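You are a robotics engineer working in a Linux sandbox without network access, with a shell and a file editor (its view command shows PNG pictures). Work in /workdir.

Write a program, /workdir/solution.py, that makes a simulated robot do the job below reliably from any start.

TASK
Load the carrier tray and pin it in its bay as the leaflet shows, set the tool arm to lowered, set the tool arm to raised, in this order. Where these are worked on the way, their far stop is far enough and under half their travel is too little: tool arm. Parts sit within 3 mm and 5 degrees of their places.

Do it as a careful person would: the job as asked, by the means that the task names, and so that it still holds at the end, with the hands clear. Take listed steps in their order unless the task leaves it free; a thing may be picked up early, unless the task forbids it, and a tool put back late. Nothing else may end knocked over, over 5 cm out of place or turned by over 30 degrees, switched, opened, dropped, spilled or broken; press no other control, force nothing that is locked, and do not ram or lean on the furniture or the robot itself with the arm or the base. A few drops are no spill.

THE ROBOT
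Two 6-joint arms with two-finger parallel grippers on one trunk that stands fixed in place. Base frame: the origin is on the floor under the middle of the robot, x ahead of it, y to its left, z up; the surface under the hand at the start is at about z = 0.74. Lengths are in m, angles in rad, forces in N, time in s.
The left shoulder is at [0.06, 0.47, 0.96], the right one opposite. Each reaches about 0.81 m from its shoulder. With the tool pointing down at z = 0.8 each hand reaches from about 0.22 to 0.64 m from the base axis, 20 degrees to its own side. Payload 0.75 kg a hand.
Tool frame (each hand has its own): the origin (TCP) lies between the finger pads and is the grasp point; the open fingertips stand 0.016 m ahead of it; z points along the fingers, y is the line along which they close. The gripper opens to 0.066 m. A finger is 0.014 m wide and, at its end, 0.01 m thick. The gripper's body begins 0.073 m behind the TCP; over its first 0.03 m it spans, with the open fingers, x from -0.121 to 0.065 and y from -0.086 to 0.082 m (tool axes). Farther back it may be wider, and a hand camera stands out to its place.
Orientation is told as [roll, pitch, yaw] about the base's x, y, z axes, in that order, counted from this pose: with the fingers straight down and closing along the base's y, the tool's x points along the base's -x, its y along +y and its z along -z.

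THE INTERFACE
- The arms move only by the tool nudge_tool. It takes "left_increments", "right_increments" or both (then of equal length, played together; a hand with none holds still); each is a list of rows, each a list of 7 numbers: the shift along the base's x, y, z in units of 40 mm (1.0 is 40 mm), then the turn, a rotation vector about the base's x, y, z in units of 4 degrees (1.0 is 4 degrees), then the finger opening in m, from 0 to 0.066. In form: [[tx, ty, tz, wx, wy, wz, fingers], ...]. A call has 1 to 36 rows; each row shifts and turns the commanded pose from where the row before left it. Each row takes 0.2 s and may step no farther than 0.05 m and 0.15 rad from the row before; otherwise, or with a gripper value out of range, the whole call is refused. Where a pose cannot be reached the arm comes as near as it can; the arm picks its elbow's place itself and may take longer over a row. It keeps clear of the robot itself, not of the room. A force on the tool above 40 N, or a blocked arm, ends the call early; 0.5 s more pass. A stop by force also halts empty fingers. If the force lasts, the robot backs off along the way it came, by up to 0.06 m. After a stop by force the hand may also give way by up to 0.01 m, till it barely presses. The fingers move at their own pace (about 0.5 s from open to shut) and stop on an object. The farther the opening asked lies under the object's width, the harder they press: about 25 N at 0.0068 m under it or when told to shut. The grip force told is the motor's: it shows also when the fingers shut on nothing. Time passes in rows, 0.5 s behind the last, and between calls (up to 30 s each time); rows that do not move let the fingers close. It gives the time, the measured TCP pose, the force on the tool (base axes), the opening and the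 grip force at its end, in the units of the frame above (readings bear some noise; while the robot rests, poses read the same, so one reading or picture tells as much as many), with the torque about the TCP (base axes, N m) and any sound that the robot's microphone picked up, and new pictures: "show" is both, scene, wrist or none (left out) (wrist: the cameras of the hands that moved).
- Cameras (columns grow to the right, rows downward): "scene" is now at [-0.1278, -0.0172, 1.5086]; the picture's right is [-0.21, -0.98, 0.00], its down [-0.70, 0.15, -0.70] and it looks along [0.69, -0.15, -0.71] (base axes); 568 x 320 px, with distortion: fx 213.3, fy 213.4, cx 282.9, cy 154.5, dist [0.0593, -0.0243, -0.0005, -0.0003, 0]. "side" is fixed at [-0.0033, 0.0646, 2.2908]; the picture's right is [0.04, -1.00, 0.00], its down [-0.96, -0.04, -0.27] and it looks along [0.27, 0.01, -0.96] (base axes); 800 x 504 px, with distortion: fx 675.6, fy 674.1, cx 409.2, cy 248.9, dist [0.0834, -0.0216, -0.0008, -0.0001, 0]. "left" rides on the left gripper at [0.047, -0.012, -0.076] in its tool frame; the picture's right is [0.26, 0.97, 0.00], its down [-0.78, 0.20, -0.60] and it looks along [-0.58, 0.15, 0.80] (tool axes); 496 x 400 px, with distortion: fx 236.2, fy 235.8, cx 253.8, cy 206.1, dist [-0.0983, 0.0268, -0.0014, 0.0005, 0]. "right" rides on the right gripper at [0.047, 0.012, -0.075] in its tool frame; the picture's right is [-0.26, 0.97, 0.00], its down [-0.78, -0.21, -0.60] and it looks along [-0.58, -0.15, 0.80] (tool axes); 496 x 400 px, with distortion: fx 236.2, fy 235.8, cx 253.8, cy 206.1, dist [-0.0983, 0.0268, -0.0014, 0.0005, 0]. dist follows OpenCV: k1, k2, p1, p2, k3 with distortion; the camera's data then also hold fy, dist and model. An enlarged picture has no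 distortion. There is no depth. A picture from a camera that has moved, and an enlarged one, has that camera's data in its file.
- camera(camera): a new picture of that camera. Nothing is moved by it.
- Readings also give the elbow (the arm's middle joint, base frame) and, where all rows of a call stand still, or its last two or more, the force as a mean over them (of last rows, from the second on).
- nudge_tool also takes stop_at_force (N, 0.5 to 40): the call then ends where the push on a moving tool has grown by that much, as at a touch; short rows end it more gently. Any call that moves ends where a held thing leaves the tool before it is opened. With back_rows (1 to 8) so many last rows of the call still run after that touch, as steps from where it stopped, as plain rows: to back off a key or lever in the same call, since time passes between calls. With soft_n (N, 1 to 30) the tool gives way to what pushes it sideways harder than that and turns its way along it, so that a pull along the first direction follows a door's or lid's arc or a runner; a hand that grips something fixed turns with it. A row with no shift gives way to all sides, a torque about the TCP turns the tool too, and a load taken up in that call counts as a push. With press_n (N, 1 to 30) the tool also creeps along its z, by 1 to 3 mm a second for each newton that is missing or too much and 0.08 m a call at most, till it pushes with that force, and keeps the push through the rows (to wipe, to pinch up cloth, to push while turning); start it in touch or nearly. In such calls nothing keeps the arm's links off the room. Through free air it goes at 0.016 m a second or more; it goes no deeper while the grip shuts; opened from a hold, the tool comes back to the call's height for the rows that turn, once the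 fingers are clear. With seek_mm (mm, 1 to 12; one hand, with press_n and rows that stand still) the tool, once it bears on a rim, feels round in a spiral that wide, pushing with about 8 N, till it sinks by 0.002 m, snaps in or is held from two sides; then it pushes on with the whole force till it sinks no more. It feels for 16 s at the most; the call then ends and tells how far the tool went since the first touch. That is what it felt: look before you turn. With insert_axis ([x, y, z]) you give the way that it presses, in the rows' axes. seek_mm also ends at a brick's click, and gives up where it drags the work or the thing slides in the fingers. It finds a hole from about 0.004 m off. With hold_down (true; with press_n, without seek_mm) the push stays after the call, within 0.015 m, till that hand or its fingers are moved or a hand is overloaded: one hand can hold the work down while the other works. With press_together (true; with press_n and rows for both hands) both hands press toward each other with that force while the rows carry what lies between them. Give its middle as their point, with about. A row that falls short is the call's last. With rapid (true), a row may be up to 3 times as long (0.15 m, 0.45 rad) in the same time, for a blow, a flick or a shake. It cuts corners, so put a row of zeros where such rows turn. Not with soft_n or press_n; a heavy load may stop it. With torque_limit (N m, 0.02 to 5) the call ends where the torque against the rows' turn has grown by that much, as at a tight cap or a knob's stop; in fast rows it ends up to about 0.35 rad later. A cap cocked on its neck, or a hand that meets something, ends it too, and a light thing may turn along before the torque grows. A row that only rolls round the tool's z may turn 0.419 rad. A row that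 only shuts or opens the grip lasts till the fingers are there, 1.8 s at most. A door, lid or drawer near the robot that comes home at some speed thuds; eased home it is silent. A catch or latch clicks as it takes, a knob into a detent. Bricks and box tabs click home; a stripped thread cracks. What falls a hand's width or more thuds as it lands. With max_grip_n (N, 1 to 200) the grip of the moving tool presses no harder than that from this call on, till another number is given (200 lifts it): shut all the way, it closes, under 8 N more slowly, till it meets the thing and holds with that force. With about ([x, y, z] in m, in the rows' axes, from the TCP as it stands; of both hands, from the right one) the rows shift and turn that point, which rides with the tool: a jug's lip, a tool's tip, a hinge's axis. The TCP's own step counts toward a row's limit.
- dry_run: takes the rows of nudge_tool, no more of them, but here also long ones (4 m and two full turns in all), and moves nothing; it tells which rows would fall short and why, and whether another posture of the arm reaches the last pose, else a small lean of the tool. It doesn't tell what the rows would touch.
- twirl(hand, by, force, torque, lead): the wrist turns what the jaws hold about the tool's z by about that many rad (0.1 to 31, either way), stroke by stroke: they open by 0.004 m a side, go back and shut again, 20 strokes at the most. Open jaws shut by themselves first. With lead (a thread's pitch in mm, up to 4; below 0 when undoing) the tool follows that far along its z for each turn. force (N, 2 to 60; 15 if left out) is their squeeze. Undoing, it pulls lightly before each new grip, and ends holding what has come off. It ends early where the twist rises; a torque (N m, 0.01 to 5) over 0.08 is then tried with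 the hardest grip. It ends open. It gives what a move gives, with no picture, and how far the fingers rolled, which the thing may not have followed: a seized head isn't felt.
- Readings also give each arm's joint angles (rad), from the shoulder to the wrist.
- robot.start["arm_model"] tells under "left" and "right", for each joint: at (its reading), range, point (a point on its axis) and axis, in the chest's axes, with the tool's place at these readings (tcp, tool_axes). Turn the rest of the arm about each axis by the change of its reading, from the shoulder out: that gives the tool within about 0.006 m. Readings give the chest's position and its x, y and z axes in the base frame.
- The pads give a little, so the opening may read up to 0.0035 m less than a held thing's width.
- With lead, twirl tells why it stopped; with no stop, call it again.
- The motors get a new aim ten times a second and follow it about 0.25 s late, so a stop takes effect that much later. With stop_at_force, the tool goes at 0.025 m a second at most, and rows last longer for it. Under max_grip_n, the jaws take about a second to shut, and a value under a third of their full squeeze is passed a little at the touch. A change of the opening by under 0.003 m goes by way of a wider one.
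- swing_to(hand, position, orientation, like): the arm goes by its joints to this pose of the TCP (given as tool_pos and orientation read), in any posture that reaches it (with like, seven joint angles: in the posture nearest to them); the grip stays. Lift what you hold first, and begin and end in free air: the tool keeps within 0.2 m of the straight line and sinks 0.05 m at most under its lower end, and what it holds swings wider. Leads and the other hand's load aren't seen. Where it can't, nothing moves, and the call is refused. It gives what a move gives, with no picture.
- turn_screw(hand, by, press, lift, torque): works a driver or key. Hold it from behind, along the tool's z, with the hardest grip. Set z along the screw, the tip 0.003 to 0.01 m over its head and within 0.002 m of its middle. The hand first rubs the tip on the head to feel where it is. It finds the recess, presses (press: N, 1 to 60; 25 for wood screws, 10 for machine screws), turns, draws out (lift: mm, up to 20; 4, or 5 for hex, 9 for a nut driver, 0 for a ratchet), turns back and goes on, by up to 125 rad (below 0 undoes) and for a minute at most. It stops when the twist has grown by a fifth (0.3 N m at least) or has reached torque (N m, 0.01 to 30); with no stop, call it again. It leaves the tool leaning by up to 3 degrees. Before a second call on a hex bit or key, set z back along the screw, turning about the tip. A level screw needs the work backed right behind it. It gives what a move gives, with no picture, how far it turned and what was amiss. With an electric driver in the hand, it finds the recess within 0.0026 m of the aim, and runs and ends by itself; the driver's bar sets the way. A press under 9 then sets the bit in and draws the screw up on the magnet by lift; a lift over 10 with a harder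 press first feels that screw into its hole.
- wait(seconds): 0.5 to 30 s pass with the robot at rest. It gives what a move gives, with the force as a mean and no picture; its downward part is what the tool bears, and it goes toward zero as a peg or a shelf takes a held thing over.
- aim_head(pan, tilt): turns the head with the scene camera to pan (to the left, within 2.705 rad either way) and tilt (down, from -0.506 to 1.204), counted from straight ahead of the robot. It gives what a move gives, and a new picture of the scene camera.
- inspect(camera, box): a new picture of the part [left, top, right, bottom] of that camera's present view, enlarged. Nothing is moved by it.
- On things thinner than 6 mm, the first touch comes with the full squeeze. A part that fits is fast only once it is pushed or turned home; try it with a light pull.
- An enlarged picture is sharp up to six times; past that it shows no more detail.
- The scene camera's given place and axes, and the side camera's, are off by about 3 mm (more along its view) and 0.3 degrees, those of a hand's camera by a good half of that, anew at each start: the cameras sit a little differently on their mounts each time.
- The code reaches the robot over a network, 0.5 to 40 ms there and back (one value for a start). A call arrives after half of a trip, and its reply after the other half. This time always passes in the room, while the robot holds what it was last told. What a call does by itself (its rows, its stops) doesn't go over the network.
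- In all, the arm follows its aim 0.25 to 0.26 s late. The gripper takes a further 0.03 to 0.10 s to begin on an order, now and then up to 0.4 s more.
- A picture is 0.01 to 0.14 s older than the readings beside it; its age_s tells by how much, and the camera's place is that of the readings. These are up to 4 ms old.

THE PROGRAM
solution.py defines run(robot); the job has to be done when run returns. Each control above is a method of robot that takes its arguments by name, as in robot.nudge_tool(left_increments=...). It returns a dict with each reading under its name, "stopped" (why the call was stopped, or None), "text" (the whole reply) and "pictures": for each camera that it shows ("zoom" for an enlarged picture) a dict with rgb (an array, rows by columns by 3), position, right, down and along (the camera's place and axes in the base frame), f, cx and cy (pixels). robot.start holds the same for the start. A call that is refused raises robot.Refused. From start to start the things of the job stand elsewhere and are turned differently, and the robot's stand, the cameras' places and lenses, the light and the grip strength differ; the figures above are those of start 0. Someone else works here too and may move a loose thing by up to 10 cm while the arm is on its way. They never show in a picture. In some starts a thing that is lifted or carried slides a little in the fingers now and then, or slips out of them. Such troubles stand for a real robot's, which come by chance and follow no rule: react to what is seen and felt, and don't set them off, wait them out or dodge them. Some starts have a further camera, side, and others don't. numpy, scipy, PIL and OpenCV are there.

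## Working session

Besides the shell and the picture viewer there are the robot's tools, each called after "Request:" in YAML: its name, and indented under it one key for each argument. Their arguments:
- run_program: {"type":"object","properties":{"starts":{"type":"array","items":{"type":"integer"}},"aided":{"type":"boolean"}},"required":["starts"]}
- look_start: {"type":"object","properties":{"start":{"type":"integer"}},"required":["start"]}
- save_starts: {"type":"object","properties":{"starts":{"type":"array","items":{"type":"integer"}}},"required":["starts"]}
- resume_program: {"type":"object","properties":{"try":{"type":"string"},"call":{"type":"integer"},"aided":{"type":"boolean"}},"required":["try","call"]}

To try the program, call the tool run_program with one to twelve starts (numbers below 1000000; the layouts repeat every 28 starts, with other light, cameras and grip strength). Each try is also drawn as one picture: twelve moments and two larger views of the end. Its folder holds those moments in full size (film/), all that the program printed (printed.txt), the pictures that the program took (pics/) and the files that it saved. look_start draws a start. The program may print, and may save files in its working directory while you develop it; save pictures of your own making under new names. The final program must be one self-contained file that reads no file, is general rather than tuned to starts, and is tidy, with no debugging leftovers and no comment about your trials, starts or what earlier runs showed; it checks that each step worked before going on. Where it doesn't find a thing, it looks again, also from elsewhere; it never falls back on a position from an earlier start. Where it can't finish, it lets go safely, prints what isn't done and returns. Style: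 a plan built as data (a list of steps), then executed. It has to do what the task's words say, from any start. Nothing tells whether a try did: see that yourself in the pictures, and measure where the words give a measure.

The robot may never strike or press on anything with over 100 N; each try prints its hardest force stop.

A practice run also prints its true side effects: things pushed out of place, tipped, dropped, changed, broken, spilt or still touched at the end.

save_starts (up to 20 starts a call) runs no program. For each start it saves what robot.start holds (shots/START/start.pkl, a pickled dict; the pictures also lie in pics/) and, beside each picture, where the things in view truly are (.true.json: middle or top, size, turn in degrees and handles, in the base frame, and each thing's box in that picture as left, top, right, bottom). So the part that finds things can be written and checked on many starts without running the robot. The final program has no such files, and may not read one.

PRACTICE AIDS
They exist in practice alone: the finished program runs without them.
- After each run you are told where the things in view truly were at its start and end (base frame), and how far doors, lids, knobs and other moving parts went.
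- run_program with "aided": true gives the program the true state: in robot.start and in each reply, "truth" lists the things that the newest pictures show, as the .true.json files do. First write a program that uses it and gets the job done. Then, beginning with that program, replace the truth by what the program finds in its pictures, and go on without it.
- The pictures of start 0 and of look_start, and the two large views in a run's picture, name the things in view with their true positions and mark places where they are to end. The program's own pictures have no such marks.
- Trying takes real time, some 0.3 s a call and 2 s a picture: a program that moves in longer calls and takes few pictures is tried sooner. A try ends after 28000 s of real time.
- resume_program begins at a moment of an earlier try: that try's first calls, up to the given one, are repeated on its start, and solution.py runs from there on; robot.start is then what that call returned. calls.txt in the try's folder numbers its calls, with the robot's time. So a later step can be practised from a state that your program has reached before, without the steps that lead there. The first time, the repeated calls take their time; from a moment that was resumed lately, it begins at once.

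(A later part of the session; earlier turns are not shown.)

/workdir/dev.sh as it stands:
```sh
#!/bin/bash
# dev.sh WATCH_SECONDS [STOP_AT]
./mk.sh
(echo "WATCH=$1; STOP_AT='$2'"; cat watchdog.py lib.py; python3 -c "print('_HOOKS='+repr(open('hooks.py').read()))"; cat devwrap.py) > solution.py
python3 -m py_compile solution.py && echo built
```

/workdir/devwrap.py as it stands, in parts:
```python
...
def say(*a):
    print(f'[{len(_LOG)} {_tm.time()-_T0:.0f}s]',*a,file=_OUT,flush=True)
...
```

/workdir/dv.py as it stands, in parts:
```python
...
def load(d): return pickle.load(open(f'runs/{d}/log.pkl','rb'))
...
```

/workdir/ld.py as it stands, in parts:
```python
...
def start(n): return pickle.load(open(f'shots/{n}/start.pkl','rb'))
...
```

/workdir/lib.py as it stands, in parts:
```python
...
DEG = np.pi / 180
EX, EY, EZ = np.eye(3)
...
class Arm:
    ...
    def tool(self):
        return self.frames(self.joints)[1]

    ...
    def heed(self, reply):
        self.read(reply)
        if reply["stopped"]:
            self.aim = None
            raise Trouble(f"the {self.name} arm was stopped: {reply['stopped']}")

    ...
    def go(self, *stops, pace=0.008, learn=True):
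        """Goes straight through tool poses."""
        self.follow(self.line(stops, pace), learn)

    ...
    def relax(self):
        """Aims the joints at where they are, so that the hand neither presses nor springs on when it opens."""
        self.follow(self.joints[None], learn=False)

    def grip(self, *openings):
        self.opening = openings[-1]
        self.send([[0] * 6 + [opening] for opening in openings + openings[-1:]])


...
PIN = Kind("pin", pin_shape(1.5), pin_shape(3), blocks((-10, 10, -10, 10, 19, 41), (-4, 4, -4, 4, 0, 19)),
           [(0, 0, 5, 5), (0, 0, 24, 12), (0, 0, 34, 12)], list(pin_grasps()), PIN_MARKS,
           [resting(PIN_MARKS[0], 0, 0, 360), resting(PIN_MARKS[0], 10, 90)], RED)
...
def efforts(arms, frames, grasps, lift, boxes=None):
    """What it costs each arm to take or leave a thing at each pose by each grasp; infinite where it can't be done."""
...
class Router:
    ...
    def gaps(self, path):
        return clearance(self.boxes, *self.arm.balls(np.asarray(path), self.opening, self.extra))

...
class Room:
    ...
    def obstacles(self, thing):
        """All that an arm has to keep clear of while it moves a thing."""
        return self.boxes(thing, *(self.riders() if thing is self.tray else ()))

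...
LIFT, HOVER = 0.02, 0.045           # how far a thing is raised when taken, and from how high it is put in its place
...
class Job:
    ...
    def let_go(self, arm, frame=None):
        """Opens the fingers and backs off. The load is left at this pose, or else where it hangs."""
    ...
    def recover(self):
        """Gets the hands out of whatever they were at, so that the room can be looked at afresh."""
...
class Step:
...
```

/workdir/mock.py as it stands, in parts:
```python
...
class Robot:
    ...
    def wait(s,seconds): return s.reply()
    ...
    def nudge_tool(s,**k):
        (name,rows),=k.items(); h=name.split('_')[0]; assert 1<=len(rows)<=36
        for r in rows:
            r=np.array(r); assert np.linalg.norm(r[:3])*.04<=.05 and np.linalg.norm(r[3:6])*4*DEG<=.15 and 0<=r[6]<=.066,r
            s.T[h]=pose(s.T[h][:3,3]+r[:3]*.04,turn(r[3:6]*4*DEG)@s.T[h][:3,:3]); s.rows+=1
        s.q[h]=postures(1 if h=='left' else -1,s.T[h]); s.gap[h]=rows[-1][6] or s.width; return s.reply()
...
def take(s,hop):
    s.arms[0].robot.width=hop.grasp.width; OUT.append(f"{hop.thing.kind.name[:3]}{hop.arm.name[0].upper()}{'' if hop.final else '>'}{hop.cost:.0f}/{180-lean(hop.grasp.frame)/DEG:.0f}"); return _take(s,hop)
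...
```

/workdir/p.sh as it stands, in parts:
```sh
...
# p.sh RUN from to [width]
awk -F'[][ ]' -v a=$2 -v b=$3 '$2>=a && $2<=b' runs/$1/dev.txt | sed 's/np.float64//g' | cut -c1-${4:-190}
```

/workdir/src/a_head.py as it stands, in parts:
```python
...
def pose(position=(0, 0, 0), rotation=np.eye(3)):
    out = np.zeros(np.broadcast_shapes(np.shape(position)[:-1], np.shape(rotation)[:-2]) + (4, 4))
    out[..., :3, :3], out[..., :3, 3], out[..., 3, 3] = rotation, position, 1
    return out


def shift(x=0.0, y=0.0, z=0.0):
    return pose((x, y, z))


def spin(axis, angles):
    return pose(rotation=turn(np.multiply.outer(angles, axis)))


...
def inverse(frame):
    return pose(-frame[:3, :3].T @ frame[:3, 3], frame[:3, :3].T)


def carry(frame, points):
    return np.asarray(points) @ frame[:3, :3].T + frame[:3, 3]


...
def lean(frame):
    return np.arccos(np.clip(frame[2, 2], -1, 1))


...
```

```bash
cd /workdir; cat > exp1.py <<'EOF'

_plan2=plan
def _exp(job):
    room=job.room; rng=np.random.default_rng(1); rb=job.arms[0].robot; t0=_tm.time(); n=0
    for coil in list(room.parts):
        if coil.kind is PIN or not coil.upright or _tm.time()-t0>800: continue
        grasps=[g for g in coil.kind.grasps if g.fine and 180-lean(g.frame)/DEG>10]
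        hops=job.hops(efforts(job.arms,[coil.frame],grasps,LIFT,room.obstacles(coil)),coil,grasps,[coil.frame],False)
        hop=min(hops,key=lambda h:h.cost,default=None)
        if not hop or hop.cost>3: continue
        try:
            if not job.take(hop): continue
            arm=hop.arm; base=arm.tool; F=base@arm.hold; c0=carry(F,(0,0,.0335))
            def truth():
                tr=[t for t in rb.wait(seconds=0.5)['truth'] if t['name']=='sample coil']
                return min(tr,key=lambda t:np.linalg.norm(np.array(t['centre'])-c0))
            first=np.array(truth()['centre']); c0=first; off=np.zeros(3)
            for k in range(24):
                mode='ABC'[n%3]; n+=1
                dz=rng.choice([-.004,-.002,0,.001,.002]); a=rng.uniform(-2.5,2.5)
                G=pose(off)@F@spin(EX,a*DEG)@inverse(F)@base
                arm.go(shift(z=.008)@G,shift(z=dz)@G,pace=.003,learn=False); arm.relax()
                b=truth(); z=(arm.tool[2,3]-G[2,3])*1e3; gaps=[]
                if mode=='B':
                    for o in (.0045,.0085): arm.grip(o); gaps.append(arm.gap)
                if mode=='C':
                    arm.heed(rb.nudge_tool(**{arm.name+'_increments':[[0]*6+[0]]*3,'max_grip_n':2})); gaps.append(arm.gap)
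                arm.grip(.022,.022); t=truth()
                say('TRIAL',mode,f'dz {dz*1e3:.0f} z {z:.1f} a {a:.1f}','before',b['tilt'],'after',t['tilt'],'moved',(np.array(t['centre'])-b['centre'])*1e3,np.array(gaps)*1e3,'lean',round(180-lean(base)/DEG))
                if t['tilt']>20: break
                off=np.array(t['centre'])-first; off[2]=0; c0=np.array(t['centre'])
                arm.go(shift(z=.004)@pose(off)@base,pose(off)@base,pace=.003,learn=False)
                arm.opening=0.; arm.heed(rb.nudge_tool(**{arm.name+'_increments':[[0]*6+[0]]*3,'max_grip_n':200}))
                base=pose(-off)@arm.tool
                if _tm.time()-t0>800: break
            job.let_go(arm)
        except Trouble as e: say('TROUBLE',e); job.recover()
    raise _Stop
def plan(job):
    steps=_plan2(job); t=[t for t in job.arms[0].robot.start['truth'] if t['name']=='index pin'][0]['centre']
    if any(np.allclose(t[:2],p,atol=.002) for p in EXPA):
        k=[s.name for s in steps].index('load coil 1'); return steps[:k]+[Step('exp',partial(_exp,job),lambda:False)]
    return [s for s in steps if not s.name.startswith('load coil')]
EOF
python3 - <<'EOF'
import pickle
L=pickle.load(open('/workdir/layouts.pkl','rb'))
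P=[[t for t in L[n]['things'] if t['name']=='index pin'][0]['centre'][:2] for n in (5,13)]
open('/workdir/exp1.py','a').write(f'EXPA={P}\n'); print(P)
EOF
./dev.sh 1500; cat exp1.py >> solution.py; python3 -m py_compile solution.py; export OMP_NUM_THREADS=1; timeout 200 python3 mock.py "[12]"
```

```text
[[0.387, 0.163], [0.384, 0.275]]
built
12 41s calls 211 rows 2338 gap 1 redL0/15 blaL>6/65 blaL0/15 bluR>4/15 bluL0/15 bluR>9/30 bluL2/0 redR>8/45 redL0/15 blaR>6/15 blaL2/15 traL1/10 traR0/0 pinL2/30 handler 90 
```

Request:
run_program:
  starts: [5,13,12,9]
  aided: true

```text
start 5: the program ran to its end; ended at 1025 s after 609 calls; force stops 2, the hardest at 40 N; side effects: none; picture: runs/020_start5/film.png
truly, at the start (base frame, m): carrier tray middle [0.454, 0.314, 0.758], turned -78.0 degrees; sample coil middle [0.491, -0.278, 0.773], turned 157.0 degrees; sample coil middle [0.344, -0.146, 0.773], turned -116.0 degrees; sample coil middle [0.43, 0.046, 0.783], turned -168.0 degrees; sample coil middle [0.333, 0.02, 0.783], turned -173.0 degrees; sample coil middle [0.412, -0.051, 0.783], turned 123.0 degrees; sample coil middle [0.46, -0.176, 0.773], turned -43.0 degrees; index pin middle [0.387, 0.163, 0.76], turned 41.0 degrees; tool arm middle [0.505, -0.021, 0.981], slid to 0.0 (shut 0.0, open 0.08)
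truly, at the end (base frame, m): carrier tray middle [0.454, 0.314, 0.758], turned -78.0 degrees; sample coil middle [0.7, -0.367, 0.773], turned 147.0 degrees; sample coil middle [0.391, -0.142, 0.747], turned -92.0 degrees; sample coil middle [0.48, 0.041, 0.783], turned -173.0 degrees; sample coil middle [0.413, 0.068, 0.757], turned -177.0 degrees; sample coil middle [0.398, -0.074, 0.757], turned 127.0 degrees; sample coil middle [0.46, -0.176, 0.773], turned -43.0 degrees; index pin middle [0.387, 0.163, 0.76], turned 41.0 degrees; tool arm middle [0.505, -0.021, 0.976], slid to 0.0043 (shut 0.0, open 0.08); parts bin middle [0.801, -0.444, 0.785], turned -90.0 degrees; probe tip packet middle [0.82, -0.442, 0.77], turned -94.0 degrees; sixth feeler middle [0.483, -0.08, 0.908], slid to -0.0 (shut 0.0, open 0.007); fifth feeler middle [0.483, -0.019, 0.908], slid to -0.0 (shut 0.0, open 0.007)
truly, parts that move: tool arm slides from 0 (shut) to 80 (open) mm: 0 at the start, 0 to 4.9 on the way, 4.3 at the end; fourth feeler slides from 0 (shut) to 7 (open) mm: -0 at the start, -0 to -0 on the way, -0 at the end; first feeler slides from 0 (shut) to 7 (open) mm: -0 at the start, -0 to -0 on the way, -0 at the end; sixth feeler slides from 0 (shut) to 7 (open) mm: -0 at the start, -0 to -0 on the way, -0 at the end; fifth feeler slides from 0 (shut) to 7 (open) mm: -0 at the start, -0 to 0.4 on the way, -0 at the end; third feeler slides from 0 (shut) to 7 (open) mm: -0 at the start, -0 to -0 on the way, -0 at the end; second feeler slides from 0 (shut) to 7 (open) mm: -0 at the start, -0 to -0 on the way, -0 at the end
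calls 610 real 873 cpu 91

start 13: the program ran to its end; ended at 1302 s after 812 calls; force stops 0; side effects: none; picture: runs/020_start13/film.png
truly, at the start (base frame, m): carrier tray middle [0.421, 0.426, 0.758], turned -174.0 degrees; sample coil middle [0.345, 0.146, 0.783], turned 4.0 degrees; sample coil middle [0.374, 0.007, 0.783], turned -121.0 degrees; sample coil middle [0.535, 0.033, 0.783], turned 39.0 degrees; sample coil middle [0.418, 0.109, 0.783], turned 56.0 degrees; sample coil middle [0.508, -0.155, 0.773], turned -104.0 degrees; sample coil middle [0.544, -0.267, 0.773], turned 114.0 degrees; index pin middle [0.384, 0.275, 0.76], turned 153.0 degrees; tool arm middle [0.555, 0.029, 0.981], slid to 0.0 (shut 0.0, open 0.08); fourth feeler middle [0.533, 0.092, 0.913], slid to -0.0 (shut 0.0, open 0.007); sixth feeler middle [0.533, -0.03, 0.913], slid to -0.0 (shut 0.0, open 0.007); fifth feeler middle [0.533, 0.031, 0.913], slid to -0.0 (shut 0.0, open 0.007)
truly, at the end (base frame, m): carrier tray middle [0.421, 0.426, 0.758], turned -174.0 degrees; sample coil middle [0.371, 0.156, 0.783], turned 0.0 degrees; sample coil middle [0.475, 0.134, 0.783], turned -135.0 degrees; sample coil middle [0.535, 0.033, 0.783], turned 39.0 degrees; sample coil middle [0.433, 0.209, 0.747], turned 22.0 degrees; sample coil middle [0.511, -0.204, 0.773], turned -103.0 degrees; sample coil middle [0.584, -0.263, 0.747], turned 116.0 degrees; index pin middle [0.384, 0.275, 0.76], turned 153.0 degrees; tool arm middle [0.555, 0.029, 0.964], slid to 0.0164 (shut 0.0, open 0.08); leaflet middle [0.738, 0.395, 0.873], turned -94.0 degrees
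truly, parts that move: tool arm slides from 0 (shut) to 80 (open) mm: 0 at the start, 0 to 16.4 on the way, 16.4 at the end; fourth feeler slides from 0 (shut) to 7 (open) mm: -0 at the start, -0 to -0 on the way, -0 at the end; sixth feeler slides from 0 (shut) to 7 (open) mm: -0 at the start, -0 to -0 on the way, -0 at the end; fifth feeler slides from 0 (shut) to 7 (open) mm: -0 at the start, -0 to -0 on the way, -0 at the end; first feeler slides from 0 (shut) to 7 (open) mm: -0 at the start, -0 to -0 on the way, -0 at the end; third feeler slides from 0 (shut) to 7 (open) mm: -0 at the start, -0 to -0 on the way, -0 at the end; second feeler slides from 0 (shut) to 7 (open) mm: -0 at the start, -0 to -0 on the way, -0 at the end
calls 813 real 1065 cpu 96

start 12: the program ran to its end; ended at 617 s after 240 calls; force stops 0; side effects: none; picture: runs/020_start12/film.png
truly, at the start (base frame, m): carrier tray middle [0.385, 0.235, 0.758], turned -100.0 degrees; sample coil middle [0.317, -0.09, 0.783], turned 39.0 degrees; sample coil middle [0.43, -0.078, 0.783], turned 29.0 degrees; sample coil middle [0.439, -0.533, 0.773], turned 26.0 degrees; sample coil middle [0.567, -0.3, 0.773], turned 67.0 degrees; sample coil middle [0.47, -0.275, 0.773], turned -77.0 degrees; sample coil middle [0.462, -0.411, 0.773], turned 157.0 degrees; index pin middle [0.476, 0.076, 0.76], turned 138.0 degrees; tool arm middle [0.505, -0.121, 0.981], slid to 0.0 (shut 0.0, open 0.08); fourth feeler middle [0.483, -0.058, 0.913], slid to -0.0 (shut 0.0, open 0.007)
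truly, at the end (base frame, m): carrier tray middle [0.449, -0.099, 0.768], turned -90.0 degrees; sample coil middle [0.26, -0.339, 0.773], turned 90.0 degrees; sample coil middle [0.379, -0.46, 0.773], turned 180.0 degrees; sample coil middle [0.439, -0.533, 0.773], turned 26.0 degrees; sample coil middle [0.567, -0.3, 0.773], turned 67.0 degrees; sample coil middle [0.47, -0.275, 0.773], turned -77.0 degrees; sample coil middle [0.462, -0.411, 0.773], turned 157.0 degrees; index pin middle [0.363, -0.099, 0.761], turned -119.0 degrees; tool arm middle [0.505, -0.121, 0.981], slid to -0.0 (shut 0.0, open 0.08)
truly, parts that move: tool arm slides from 0 (shut) to 80 (open) mm: 0 at the start, 0 to 77.9 on the way, -0 at the end; fourth feeler slides from 0 (shut) to 7 (open) mm: -0 at the start, -0 to -0 on the way, -0 at the end; fifth feeler slides from 0 (shut) to 7 (open) mm: -0 at the start, -0 to -0 on the way, -0 at the end; sixth feeler slides from 0 (shut) to 7 (open) mm: -0 at the start, -0 to -0 on the way, -0 at the end; first feeler slides from 0 (shut) to 7 (open) mm: -0 at the start, -0 to -0 on the way, -0 at the end; third feeler slides from 0 (shut) to 7 (open) mm: -0 at the start, -0 to -0 on the way, -0 at the end; second feeler slides from 0 (shut) to 7 (open) mm: -0 at the start, -0 to -0 on the way, -0 at the end
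pin the tray: the tray isn't where it was
raise the tool arm: the tool arm stops 4 mm short
 line 1984, in run
    try: _run(_Proxy(robot))
         ~~~~^^^^^^^^^^^^^^^
  File "solution.py", line 1950, in run
    if not attempt(step.name, step.act):
           ~~~~~~~^^^^^^^^^^^^^^^^^^^^^
  File "solution.py", line 1936, in attempt
    act()
    ~~~^^
  File "<string>", line 19, in act
  File "solution.py", line 1460, in survey
    self.gaze(self.room.survey)
    ~~~~~~~~~^^^^^^^^^^^^^^^^^^
  File "solution.py", line 1407, in gaze
    return look()
  File "<string>", line 8, in w
  File "<string>", line 26, in _parts
TypeError: can't multiply sequence by non-int of type 'numpy.bool'

calls 241 real 662 cpu 136

start 9: the program ran to its end; ended at 430 s after 159 calls; force stops 0; side effects: none; picture: runs/020_start9/film.png
truly, at the start (base frame, m): carrier tray middle [0.512, 0.467, 0.758], turned -174.0 degrees; sample coil middle [0.329, -0.356, 0.773], turned 64.0 degrees; sample coil middle [0.512, 0.003, 0.783], turned 9.0 degrees; sample coil middle [0.283, -0.227, 0.773], turned 76.0 degrees; sample coil middle [0.325, -0.112, 0.773], turned 39.0 degrees; sample coil middle [0.58, -0.166, 0.773], turned 161.0 degrees; sample coil middle [0.457, -0.102, 0.773], turned 146.0 degrees; index pin middle [0.605, 0.266, 0.75], turned -18.0 degrees; tool arm middle [0.555, 0.029, 0.981], slid to 0.0 (shut 0.0, open 0.08); fourth feeler middle [0.533, 0.091, 0.913], slid to -0.0 (shut 0.0, open 0.007); fifth feeler middle [0.533, 0.03, 0.913], slid to -0.0 (shut 0.0, open 0.007); sixth feeler middle [0.533, -0.031, 0.913], slid to -0.0 (shut 0.0, open 0.007)
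truly, at the end (base frame, m): carrier tray middle [0.499, 0.049, 0.768], turned -90.0 degrees; sample coil middle [0.329, -0.356, 0.773], turned 64.0 degrees; sample coil middle [0.551, -0.307, 0.773], turned 90.0 degrees; sample coil middle [0.283, -0.227, 0.773], turned 76.0 degrees; sample coil middle [0.325, -0.112, 0.773], turned 39.0 degrees; sample coil middle [0.58, -0.166, 0.773], turned 161.0 degrees; sample coil middle [0.509, -0.229, 0.773], turned 120.0 degrees; index pin middle [0.605, 0.266, 0.75], turned -18.0 degrees; tool arm middle [0.555, 0.029, 0.981], slid to 0.0 (shut 0.0, open 0.08)
truly, parts that move: tool arm slides from 0 (shut) to 80 (open) mm: 0 at the start, 0 to 0 on the way, 0 at the end; fourth feeler slides from 0 (shut) to 7 (open) mm: -0 at the start, -0 to -0 on the way, -0 at the end; fifth feeler slides from 0 (shut) to 7 (open) mm: -0 at the start, -0 to -0 on the way, -0 at the end; sixth feeler slides from 0 (shut) to 7 (open) mm: -0 at the start, -0 to -0 on the way, -0 at the end; first feeler slides from 0 (shut) to 7 (open) mm: -0 at the start, -0 to -0 on the way, -0 at the end; second feeler slides from 0 (shut) to 7 (open) mm: -0 at the start, -0 to -0 on the way, -0 at the end; third feeler slides from 0 (shut) to 7 (open) mm: -0 at the start, -0 to -0 on the way, -0 at the end
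pin the tray: there is no way to get at the pin
pin the tray: there is no way to get at the pin
DEV STOP there is no way to get at the pin
calls 160 real 486 cpu 111
```

```bash
cd /workdir; grep -h "TRIAL" runs/020_start5/dev.txt runs/020_start13/dev.txt | cut -d' ' -f4- | awk '{printf "%s | ", $0; if(NR%2==0) print ""}' | sed 's/before/b/g;s/after/af/g;s/moved//g;s/lean/L/g;s/  */ /g;s/\. / /g;s/\.\]/]/g' | cut -c1-150; grep -h "STOPPED\|TROUBLE" runs/020_start5/dev.txt runs/020_start13/dev.txt | cut -c1-200
```

```text
A dz 0 z 0.2 a 2.3 b 3 af 0 [ 2 1 -1] [] L 15 | B dz 0 z 0.1 a -1.8 b 2 af 0 [ 0 0 -1] [6.1 8 ] L 15 | 
C dz 2 z 2.6 a -0.9 b 1 af 0 [ 0 2 -3] [6.4] L 16 | A dz 2 z 2.3 a -0.4 b 0 af 0 [ 1 0 -3] [] L 16 | 
B dz -2 z 0.0 a -0.5 b 1 af 1 [1 1 0] [5.9 8.2] L 16 | C dz 2 z 0.9 a 0.2 b 2 af 0 [ 1 -1 -2] [6.7] L 16 | 
A dz -4 z 0.1 a 1.3 b 1 af 84 [ 39 -2 -27] [] L 16 | B dz -4 z -0.0 a 0.2 b 0 af 0 [ 0 0 -1] [6.4 8.1] L 31 | 
C dz 2 z -0.1 a 1.4 b 2 af 0 [-1 0 -1] [6.2] L 31 | A dz -2 z 0.1 a -1.0 b 1 af 0 [ 0 0 -1] [] L 31 | 
B dz -4 z -0.8 a -1.8 b 3 af 0 [ 2 1 -1] [6 8.3] L 31 | C dz 0 z 0.1 a -0.5 b 1 af 0 [ 0 0 -1] [6.1] L 31 | 
A dz 2 z 3.0 a -1.2 b 2 af 0 [ 3 -1 -4] [] L 31 | B dz -2 z 0.1 a 1.3 b 1 af 0 [-1 0 -1] [5.9 8.2] L 31 | 
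C dz -4 z 0.3 a -0.1 b 1 af 0 [ 5 -5 -1] [6.2] L 32 | A dz -2 z 0.4 a 2.4 b 2 af 0 [-2 -1 -1] [] L 32 | 
B dz 1 z -0.9 a 1.1 b 84 af 84 [0 0 0] [3.8 8 ] L 32 | C dz 2 z 1.9 a 0.2 b 0 af 0 [ 1 -1 -3] [6.4] L 30 | 
A dz 2 z 1.8 a -1.7 b 1 af 0 [ 1 1 -2] [] L 30 | B dz -2 z 0.4 a 2.3 b 3 af 0 [ 2 -1 -1] [5.9 8.3] L 31 | 
C dz 0 z 0.4 a -1.9 b 2 af 0 [ 0 1 -1] [6.3] L 31 | A dz 0 z 0.7 a 0.6 b 1 af 0 [ 0 0 -1] [] L 31 | 
B dz 0 z 1.6 a 0.6 b 1 af 0 [ 2 -1 -2] [6.2 8.6] L 31 | C dz 1 z 1.0 a 2.1 b 3 af 0 [ 1 -3 -2] [6.3] L 31 | 
A dz 0 z 0.8 a 0.1 b 1 af 0 [ 0 0 -1] [] L 31 | B dz -4 z -0.0 a -0.2 b 1 af 0 [ 2 1 -1] [6.2 8.3] L 32 | 
C dz -2 z 0.4 a 0.7 b 2 af 0 [ 1 0 -2] [6.4] L 32 | A dz -4 z 0.8 a 1.8 b 4 af 0 [ 2 -1 -2] [] L 32 | 
B dz -2 z 0.3 a -1.2 b 2 af 0 [ 0 1 -1] [6.2 8.3] L 15 | C dz 0 z 2.4 a 1.7 b 2 af 0 [ 3 -1 -3] [6.2] L 15 | 
A dz 0 z 0.1 a 0.1 b 1 af 0 [ 4 1 -1] [] L 15 | B dz 0 z 0.3 a 1.3 b 1 af 0 [ 3 -1 -1] [5.8 8.1] L 16 | 
C dz -4 z 0.2 a 1.6 b 2 af 0 [ 0 -1 -1] [6.4] L 16 | A dz -4 z 0.1 a 0.9 b 1 af 0 [ 0 0 -1] [] L 16 | 
B dz 1 z 0.5 a -1.5 b 2 af 0 [ 0 1 -1] [6.1 8.4] L 17 | C dz 1 z 0.7 a 1.5 b 2 af 0 [ 1 -1 -2] [6.5] L 16 | 
A dz -2 z -0.1 a -2.1 b 10 af 10 [7 1 0] [] L 17 | B dz -4 z -4.7 a 1.8 b 84 af 84 [0 0 0] [4.2 7.7] L 17 | 
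C dz 1 z 0.7 a 1.9 b 2 af 0 [ 0 -1 -1] [6.3] L 30 | A dz 2 z 0.6 a -0.1 b 0 af 0 [ 0 0 -1] [] L 30 | 
B dz 1 z 0.8 a -2.5 b 3 af 0 [ 1 1 -2] [6.1 8 ] L 30 | C dz -2 z 0.1 a 0.7 b 1 af 0 [ 2 -1 -1] [6.3] L 30 | 
A dz -2 z 0.2 a 1.7 b 1 af 0 [ 1 -1 -1] [] L 30 | B dz 1 z 0.5 a -1.1 b 7 af 0 [ 5 1 -2] [6.4 8.9] L 30 | 
C dz 0 z 0.1 a 0.7 b 1 af 0 [ 0 -1 -1] [6.3] L 30 | A dz -2 z 0.2 a 1.5 b 2 af 0 [ 0 -1 -1] [] L 30 | 
B dz 2 z 1.3 a -1.7 b 2 af 0 [ 1 0 -2] [6.1 8.2] L 31 | C dz 2 z 3.0 a -0.1 b 1 af 0 [ 4 -1 -4] [6.2] L 31 | 
A dz -2 z 0.2 a -0.4 b 1 af 0 [ 1 0 -1] [] L 30 | B dz 2 z 0.2 a 0.4 b 1 af 0 [ 1 -1 -1] [6.2 8.3] L 30 | 
C dz 2 z 3.1 a 0.9 b 1 af 0 [ 3 -2 -4] [6.2] L 30 | A dz -4 z 0.7 a 2.1 b 2 af 0 [ 1 -1 -1] [] L 30 | 
B dz 2 z 1.3 a 1.9 b 3 af 0 [ 1 -2 -2] [6 8.2] L 30 | C dz 2 z 0.9 a 0.8 b 2 af 0 [ 2 -1 -2] [6.2] L 30 | 
A dz -2 z 0.0 a 1.3 b 2 af 0 [ 1 -1 -1] [] L 31 | B dz -2 z -0.0 a -1.4 b 2 af 0 [ 3 0 -1] [6.3 8.2] L 31 | 
C dz 2 z 2.2 a -2.2 b 2 af 0 [ 2 0 -3] [6.3] L 30 | A dz 2 z 0.1 a 1.6 b 2 af 0 [ 1 -1 -1] [] L 30 | 
B dz 0 z -0.0 a -0.6 b 1 af 0 [ 2 0 -1] [5.9 8.3] L 30 | C dz -4 z -0.2 a -0.9 b 2 af 0 [ 3 0 -1] [6.6] L 30 | 
A dz -4 z 0.1 a -1.6 b 1 af 1 [1 0 0] [] L 30 | B dz 1 z -0.3 a -0.5 b 1 af 0 [ 0 0 -1] [6.2 8.7] L 30 | 
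A dz 0 z 0.1 a 2.3 b 2 af 0 [ 1 0 -1] [] L 16 | B dz 0 z -0.1 a -1.8 b 2 af 0 [ 0 1 -1] [6 7.9] L 16 | 
C dz 2 z 0.5 a -0.9 b 1 af 0 [-1 1 -1] [6.6] L 16 | A dz 2 z 0.2 a -0.4 b 1 af 0 [ 0 1 -1] [] L 16 | 
B dz -2 z 0.2 a -0.5 b 1 af 0 [ 0 1 -1] [6 7.8] L 16 | C dz 2 z 0.2 a 0.2 b 1 af 0 [ 1 2 -1] [6.4] L 16 | 
A dz -4 z 0.2 a 1.3 b 2 af 0 [ 1 0 -1] [] L 16 | B dz -4 z 0.1 a 0.2 b 0 af 0 [ 1 3 -1] [6.4 8.6] L 16 | 
C dz 2 z 0.7 a 1.4 b 2 af 0 [ 3 8 -2] [6.2] L 16 | A dz -2 z 0.8 a -1.0 b 1 af 0 [ 1 4 -2] [] L 16 | 
B dz -4 z -0.3 a -1.8 b 1 af 0 [ 0 5 -1] [6.2 8.6] L 16 | C dz 0 z -0.0 a -0.5 b 1 af 0 [ 2 8 -1] [6.5] L 16 | 
A dz 2 z 0.5 a -1.2 b 2 af 0 [ 1 8 -1] [] L 16 | B dz -2 z -0.3 a 1.3 b 2 af 0 [ 2 4 -1] [6.2 8.6] L 16 | 
C dz -4 z -0.5 a -0.1 b 1 af 0 [ 3 8 -1] [6.5] L 17 | A dz -2 z 0.2 a 2.4 b 3 af 0 [ 2 4 -1] [] L 17 | 
B dz 1 z 0.6 a 1.1 b 2 af 0 [ 1 4 -1] [6.2 8.7] L 17 | C dz 2 z -0.1 a 0.2 b 1 af 0 [ 1 7 -1] [6.2] L 18 | 
A dz 2 z 0.5 a -1.7 b 1 af 0 [ 2 7 -1] [] L 18 | B dz -2 z -0.0 a 2.3 b 3 af 0 [ 2 4 -1] [6.4 8.7] L 18 | 
C dz 0 z -0.4 a -1.9 b 1 af 0 [2 8 0] [6.5] L 19 | A dz 0 z 0.2 a 0.6 b 1 af 0 [3 8 0] [] L 19 | 
B dz 0 z 0.2 a 0.6 b 1 af 0 [ 3 4 -1] [6.4 8.6] L 20 | C dz 1 z 1.9 a 2.1 b 2 af 0 [ 2 3 -2] [6.8] L 20 | 
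A dz 0 z -0.3 a 0.1 b 0 af 0 [ 0 0 -1] [] L 16 | B dz -4 z 0.0 a -0.2 b 0 af 0 [ 0 0 -1] [6.2 8.2] L 15 | 
C dz -2 z 0.4 a 0.7 b 1 af 0 [ 1 0 -1] [6.3] L 15 | A dz -4 z 0.0 a 1.8 b 2 af 1 [1 0 0] [] L 15 | 
B dz -2 z 0.8 a -1.2 b 2 af 0 [ 0 2 -2] [6.1 7.8] L 15 | C dz 0 z 0.1 a 1.7 b 2 af 0 [ 2 1 -1] [6.7] L 15 | 
A dz 0 z 0.3 a 0.1 b 1 af 0 [ 1 1 -1] [] L 15 | B dz 0 z 0.0 a 1.3 b 2 af 0 [ 2 2 -1] [5.8 8.2] L 15 | 
C dz -4 z 0.2 a 1.6 b 2 af 0 [ 1 1 -1] [6.2] L 14 | A dz -4 z 0.3 a 0.9 b 1 af 0 [ 1 1 -1] [] L 15 | 
B dz 1 z 0.7 a -1.5 b 3 af 0 [ 0 2 -2] [6 8.2] L 14 | C dz 1 z 3.0 a 1.5 b 2 af 0 [ 3 2 -4] [6.2] L 14 | 
A dz -2 z 1.3 a -2.1 b 4 af 0 [-1 3 -2] [] L 14 | B dz -4 z 1.3 a 1.8 b 3 af 0 [ 4 2 -3] [6.2 8.2] L 14 | 
C dz 1 z 1.8 a 1.9 b 3 af 0 [ 4 2 -3] [6.2] L 13 | A dz 2 z 5.9 a -0.1 b 3 af 0 [ 3 2 -7] [] L 13 | 
B dz 1 z 4.7 a -2.5 b 4 af 0 [ 1 5 -6] [6 8.1] L 14 | C dz -2 z 2.4 a 0.7 b 2 af 0 [ 3 1 -4] [6.3] L 13 | 
A dz -2 z 2.5 a 1.7 b 3 af 0 [ 2 1 -4] [] L 14 | B dz 1 z 5.6 a -1.1 b 3 af 0 [ 3 4 -7] [5.8 8.2] L 14 | 
C dz 0 z 1.6 a 0.7 b 3 af 0 [ 2 1 -3] [6.5] L 14 | A dz -2 z 1.3 a 1.5 b 4 af 0 [ 3 1 -3] [] L 13 | 
B dz 2 z 3.8 a -1.7 b 4 af 0 [ 2 4 -6] [5.7 8 ] L 13 | C dz 2 z 2.2 a -0.1 b 3 af 0 [ 2 1 -4] [6.2] L 12 | 
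A dz -2 z -0.3 a -0.4 b 1 af 0 [ 1 0 -1] [] L 16 | B dz 2 z 1.4 a 0.4 b 1 af 0 [-1 -1 -2] [5.8 8.2] L 15 | 
C dz 2 z 0.3 a 0.9 b 1 af 0 [ 0 0 -1] [6.2] L 15 | A dz -4 z 0.6 a 2.1 b 1 af 0 [ 0 -2 0] [] L 15 | 
B dz 2 z 0.5 a 1.9 b 2 af 0 [ 0 -6 -1] [5.9 8.1] L 16 | C dz 2 z -0.1 a 0.8 b 0 af 0 [ 4 -6 -1] [6.2] L 15 | 
A dz -2 z 0.2 a 1.3 b 1 af 0 [-1 0 -1] [] L 15 | B dz -2 z -4.0 a -1.4 b 84 af 84 [0 0 0] [4.2 7.9] L 15 | 
C dz 2 z 1.7 a -2.2 b 3 af 0 [ 0 -2 -2] [6] L 15 | A dz 2 z 0.7 a 1.6 b 1 af 0 [-1 -1 -1] [] L 15 | 
B dz 0 z 1.1 a -0.6 b 1 af 0 [ 0 -1 -1] [5.9 8.2] L 16 | C dz -4 z 0.2 a -0.9 b 1 af 0 [ 1 -1 -1] [6.2] L 16 | 
A dz -4 z 0.2 a -1.6 b 2 af 0 [ 0 -1 -1] [] L 16 | B dz 1 z 2.1 a -0.5 b 1 af 0 [ 0 -3 -3] [5.9 7.9] L 16 | 
C dz 0 z -0.1 a -1.2 b 1 af 0 [ 0 -1 -1] [6.2] L 16 | A dz -4 z 0.3 a -0.4 b 1 af 0 [ 0 -1 -1] [] L 17 | 
B dz 1 z 0.2 a 0.7 b 1 af 0 [-1 0 -1] [5.7 7.9] L 17 | C dz -4 z -2.9 a -0.6 b 0 af 0 [0 0 0] [0] L 17 | 
A dz -4 z 0.8 a 0.8 b 0 af 0 [0 0 0] [] L 18 | B dz 1 z 0.5 a -0.3 b 0 af 0 [0 0 0] [4.1 7.8] L 18 | 
C dz 2 z 2.3 a 0.7 b 0 af 0 [0 0 0] [0.2] L 18 | A dz 2 z 3.4 a 1.6 b 0 af 0 [0 0 0] [] L 18 | 
B dz -2 z -1.4 a 0.2 b 0 af 0 [0 0 0] [4.4 8.2] L 19 | C dz -2 z -1.1 a -1.5 b 0 af 0 [0 0 0] [0.1] L 19 | 
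A dz 1 z 2.1 a -1.3 b 0 af 0 [0 0 0] [] L 19 | B dz 2 z 2.2 a -1.2 b 0 af 0 [0 0 0] [4.1 8 ] L 19 | 
C dz -2 z -2.0 a -1.2 b 0 af 0 [0 0 0] [0] L 20 | A dz -4 z -5.2 a 1.3 b 0 af 0 [0 0 0] [] L 20 | 
B dz -4 z -4.7 a -1.9 b 0 af 0 [0 0 0] [3.9 7.9] L 20 | C dz 1 z 0.1 a -0.6 b 0 af 0 [0 0 0] [0.1] L 20 | 
A dz -4 z -6.0 a 0.8 b 0 af 0 [0 0 0] [] L 20 | B dz 0 z -1.2 a -0.2 b 0 af 0 [0 0 0] [3.9 8 ] L 20 | 
C dz -2 z 0.4 a 1.7 b 2 af 0 [ 0 1 -1] [6.1] L 15 | A dz 0 z 2.8 a 1.1 b 1 af 0 [ 0 1 -1] [] L 16 | 
B dz 0 z 0.4 a -0.3 b 0 af 0 [ 1 -1 0] [6.3 7.9] L 16 | C dz -2 z 0.5 a -0.7 b 1 af 0 [ 1 0 -1] [6.6] L 16 | 
A dz -4 z 1.0 a -1.5 b 2 af 0 [ 0 0 -1] [] L 16 | B dz -4 z 0.9 a -1.1 b 2 af 0 [ 0 -1 -1] [6.3 8.5] L 16 | 
C dz -4 z 0.6 a -0.9 b 2 af 0 [ 1 -1 -1] [6.7] L 16 | 
[309 572s] STOPPED stopped in row 6 (left hand): the force on the tool passed its limit at 40 N (the readings are from after the stop); the commanded pose is now the measured one
[309 572s] TROUBLE the left arm was stopped: stopped in row 6 (left hand): the force on the tool passed its limit at 40 N (the readings are from after the stop); the commanded pose is now the measured
[405 675s] STOPPED stopped in row 9 (right hand): the force on the tool passed its limit at 40 N (the readings are from after the stop); the commanded pose is now the measured one
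[405 675s] TROUBLE the right arm was stopped: stopped in row 9 (right hand): the force on the tool passed its limit at 40 N (the readings are from after the stop); the commanded pose is now the measur
```

```bash
cd /workdir; awk '/STEP slide/{f=1} f{print}' runs/020_start12/dev.txt | grep -v "parts \[" | sed 's/np.float64//g' | cut -c1-160 | head -110
```

```text
[133 435s] STEP slide the tray home 6
[135 442s]     tray 0.75 0.18 moved [0.3 -0.9 2.3|-0.2 0.1 0.3]
[136 443s]     go miss [-1.2 -2.4 -1.3] [-0.2  0.2 -0.1] F [-3.8 -6.3  4.1]
[137 444s]     tray 0.75 0.27 moved [0.2 -0.0 -0.3|-0.1 -0.2 -0.2]
[138 446s]     go miss [ 0.7 -0.3 -0.8] [-0.1 -0.  -0.1] F [-4.8 -6.8  1.6]
[139 447s]   grip (0.0, 0.0) gap 17.6
[140 448s]     hold 0.18 0.24 moved [0.0 0.0 0.0|0.0 0.0 0.0] vs grasp [-0.4 -1.3 0.7|-0.1 0.0 0.1]
[141 451s]     go miss [ 0.2 -1.5  0. ] [-0.1  0.1  0. ] F [-2.6 -7.9  6.8]
[142 453s]     hold 0.19 0.24 moved [0.0 0.0 0.0|0.0 0.0 0.0] vs grasp [-0.4 -1.3 0.7|-0.1 0.0 0.1]
[143 456s]     go miss [-1.9  1.   0.1] [-0.  0. -0.] F [-7.2 -8.7  3. ]
[144 458s]     hold 0.21 0.24 moved [0.0 0.0 0.0|0.0 0.0 0.0] vs grasp [-0.4 -1.3 0.7|-0.1 0.0 0.1]
[145 461s]     go miss [-2.4  0.4  0. ] [-0.1  0.  -0. ] F [-8.8 -7.3  3.6]
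[146 462s]     hold 0.25 0.24 moved [0.0 0.0 0.0|0.0 0.0 0.0] vs grasp [-0.4 -1.3 0.7|-0.1 0.0 0.1]
[147 465s]     go miss [-8.1  1.5 -0.1] [-0.4  0.6  0. ] F [-17.5 -12.8   6.9]
[149 466s]   grip (0.036, 0.036) gap 35.5
[150 468s]     go miss [0.5 0.8 1.6] [ 0.2 -0.3 -0.1] F [ 8.3  9.1 -4. ]
[150 468s] STEP survey the bench 6
[154 479s]   tray [503.3 -101.2 750.0|-0.0 -0.0 -90.1] in bay [-0.9 -1.3 10.0|0.0 0.0 0.0]
[159 483s] STEP pin the tray 6
[159 484s]   hop pin left final 2.1 from [477.0 75.1 736.4|-0.0 -1.0 -0.8] to [361.7 -100.9 741.0|0.0 0.0 44.9] lean 30 w 0.02 gc 0.2
[162 494s]     go miss [ 1.1 -0.1  4.1] [-0.4 -0.2  0. ] F [-8.6  5.9  2.3]
[163 495s]     measure pin 0.81 1.0 moved [0.3 2.2 2.3|-0.1 -0.2 -0.0]
[164 496s]     go miss [ 1.3 -1.2  2.5] [-0.2 -0.3  0.2] F [-3.5  3.2  2.3]
[165 497s]     approach miss [0.  0.4 0.4] joints [ 0.4 -2.9  4.  -1.8 -4.3  0.2]
[166 498s]   grip (0.0, 0.0) gap 18.1
[167 500s]     go miss [-0.   1.1 -2.2] [ 0.6  0.3 -0. ] F [-0.6  1.9 -4.9]
[168 501s]     hold 0.84 0.51 moved [0.8 -0.5 0.3|-0.0 -0.0 -0.0] vs grasp [-0.0 -0.0 -0.1|0.1 0.1 -0.3]
[170 510s]     hold 0.79 0.51 moved [0.2 -0.8 -0.7|0.0 0.0 -0.0] vs grasp [0.1 -0.8 -0.9|0.1 0.1 -0.3]
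[170 510s]     tray 0.66 0.52 moved [-0.6 0.0 0.3|-0.0 -0.1 0.2] load in tray [-0.0 -142.6 33.4|-0.2 1.1 134.3]
[171 511s]     go miss [-0.8  0.3 -0.2] [0.3 0.2 0. ] F [ 2.  -4.6  3.1]
[172 513s]     hold 0.81 0.51 moved [0.1 1.2 1.2|-0.3 0.1 0.0] vs grasp [0.2 0.4 0.3|-0.2 0.2 -0.3]
[172 514s] TROUBLE the tray isn't where it was
[174 517s]     go miss [-2.3  0.7 -4.2] [ 0.3  0.6 -0.3] F [-0.2  2.  -5.1]
[174 517s] STEP survey the bench 6
[178 534s]   tray [503.3 -101.2 750.0|-0.0 -0.0 -90.1] in bay [-0.9 -1.3 10.0|0.0 0.0 0.0]
[182 538s] STEP free the hands 6
[185 551s]     hold 0.79 0.51 moved [-0.3 0.0 0.3|-0.2 0.1 -0.0] vs grasp [-0.1 0.4 0.6|-0.4 0.3 -0.3]
[186 552s]     go miss [ 0.5 -1.   1.1] [-0.5 -0.1  0.1] F [ 2.3 -3.6  2.8]
[187 554s]     go miss [ 0.5 -0.8  4.2] [-0.3 -0.1 -0.1] F [-1.5  0.4  7. ]
[189 556s]   grip (0.036, 0.036) gap 36.4
[190 557s]     go miss [-0.6  0.9 -2.8] [ 0.5  0.2 -0.1] F [  5.9 -12.6  -3.9]
[190 557s] STEP pin the tray 5
[190 558s]   hop pin right final 1.8 from [335.7 -104.0 750.0|0.0 0.0 30.0] to [361.7 -100.9 741.0|0.0 0.0 89.9] lean 30 w 0.02 gc 0.2
[196 579s]     go miss [ 0.4 -1.5 -1.5] [-0.1  0.2 -0.2] F [0.7 1.3 3.9]
[197 580s]     measure pin 0.77 1.0 moved [0.9 2.9 2.5|-0.0 -0.2 0.5]
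[198 582s]     go miss [ 0.5 -0.9 -0.1] [ 0.  -0.  -0.3] F [0.2 2.5 3.9]
[199 583s]   grip (0.0, 0.0) gap 18.3
[200 584s]     go miss [0.6 2.  3. ] [ 0.6 -0.2  0. ] F [ 1.   0.7 -5.1]
[201 585s]     hold 0.77 0.5 moved [0.3 -1.0 -0.6|0.0 0.0 0.0] vs grasp [0.2 1.1 0.5|0.2 0.1 0.3]
[203 590s]     hold 0.82 0.51 moved [0.3 0.2 0.3|-0.0 -0.1 -0.0] vs grasp [0.5 1.3 0.8|0.2 0.0 0.3]
[203 590s]     tray 0.73 0.21 moved [-0.4 -1.2 2.1|-0.1 0.0 -0.0] load in tray [1.3 -139.7 32.9|-0.4 0.1 179.8]
[204 591s]     go miss [ 1.  -0.5 -1. ] [-0.2 -0.1 -0.2] F [1.2 1.2 3. ]
[205 593s]     hold 0.81 0.51 moved [0.2 0.5 0.5|-0.2 -0.0 -0.0] vs grasp [0.8 1.8 1.3|0.0 0.0 0.3]
[205 595s]     tray 0.16 0.14 moved [0.0 0.7 -0.8|-0.2 -0.0 -0.1] load in tray [0.6 -141.7 17.9|-0.3 -0.8 179.8]
[206 597s]     approach miss [0.9 1.  0. ] joints [-0.3  3.1 -5.8  1.   2.1 -2.3]
[207 599s]     approach miss [0.2 0.4 0.1] joints [-0.9 -0.9  1.1 -0.2 -4.5 -5.3]
[208 600s]     hold 0.85 0.51 moved [-0.1 0.0 0.1|-0.1 0.1 -0.0] vs grasp [0.7 1.8 1.4|-0.1 0.1 0.3]
[208 602s]     tray 0.16 0.13 moved [0.3 -0.0 0.3|0.1 -0.1 -0.1] load in tray [-0.3 -141.5 15.1|-0.1 0.0 -179.5]
[209 605s]     go miss [ 0.2 -0.7 -0.4] [-0.   0.  -0.1] F [0.3 0.9 2.5]
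[210 607s]     go miss [0.4 0.7 9.7] [-0.1 -0.5  0.1] F [-10.5 -12.2  20.5]
[212 609s]   grip (0.036, 0.036) gap 35.4
[213 610s]     go miss [-0.2  0.1  0.8] [ 0.3 -0.  -0.2] F [ 4.4  7.8 -5. ]
[214 613s]     tray 0.22 0.29 moved [-0.6 -0.5 -0.3|-0.3 0.5 0.1]
[214 613s]     measure pin 0.79 0.7 moved [-0.5 -1.7 -0.9|-2.1 0.2 -0.3]
[214 613s] STEP lower the tool arm 4
[215 616s]   depth 4.1
[218 627s]     measure tool arm 0.57 0.79 moved [4.5 -1.3 5.0|0.3 0.8 -0.3]
[219 630s]     go miss [-0.5 -0.5 -0.4] [-0.1  0.3  0.4] F [-0.4 -1.   2.6]
[220 631s]   grip (0.0, 0.0) gap 13.9
[221 633s] SOUND ['heard: thud']
[221 633s]     go miss [0.6 0.2 5.4] [-0.1 -0.5  0.8] F [-14.5  -5.3   7.7]
[222 635s]   depth 81.2
[222 635s] STEP raise the tool arm 4
[223 637s]     go miss [ 0.   0.2 -6.5] [-0.5  0.3  0.9] F [ 2.5  3.1 -4.4]
[224 639s]   depth 7.5
[225 640s]     go miss [ -0.1   0.4 -10.2] [-0.6  0.2  0.6] F [ 15.6   1.5 -11. ]
[226 642s]   depth 3.5
[227 643s]     go miss [ -0.3   0.3 -13.5] [-0.4  0.3  0.3] F [ 18.4   6.1 -18. ]
[228 645s]   depth 3.7
[229 646s]     go miss [ -0.1   0.3 -17.2] [-1.1  0.5  0.7] F [  4.1   4.7 -22.8]
[230 648s]   depth 3.8
[230 648s] TROUBLE the tool arm stops 4 mm short
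[233 651s]   grip (0.036, 0.036) gap 35.6
[234 652s]     go miss [-0.1  0.5  0.7] [0.1 0.  0.9] F [-0.9  0.6 -4.9]
[234 652s] STEP survey the bench 6
[237 658s]   tray [503.3 -101.1 750.0|-0.0 -0.0 -90.1] in bay [-0.9 -1.3 10.0|0.0 0.0 0.0]
[241 662s] TROUBLE can't multiply sequence by non-int of type 'numpy.bool'
[241 662s] Traceback (most recent call last):
  File "solution.py", line 1984, in run
    try: _run(_Proxy(robot))
         ~~~~^^^^^^^^^^^^^^^
  File "solution.py", line 1950, in run
    if not attempt(step.name, step.act):
           ~~~~~~~^^^^^^^^^^^^^^^^^^^^^
  File "solution.py", line 1936, in attempt
    act()
    ~~~^^
  File "<string>", line 19, in act
  File "solution.py", line 1460, in survey
    self.gaze(self.room.survey)
    ~~~~~~~~~^^^^^^^^^^^^^^^^^^
  File "solution.py", line 1407, in gaze
    return look()
  File "<string>", line 8, in w
  File "<string>", line 26, in _parts
TypeError: can't multiply sequence by non-int of type 'numpy.bool'

[241 662s] END
```

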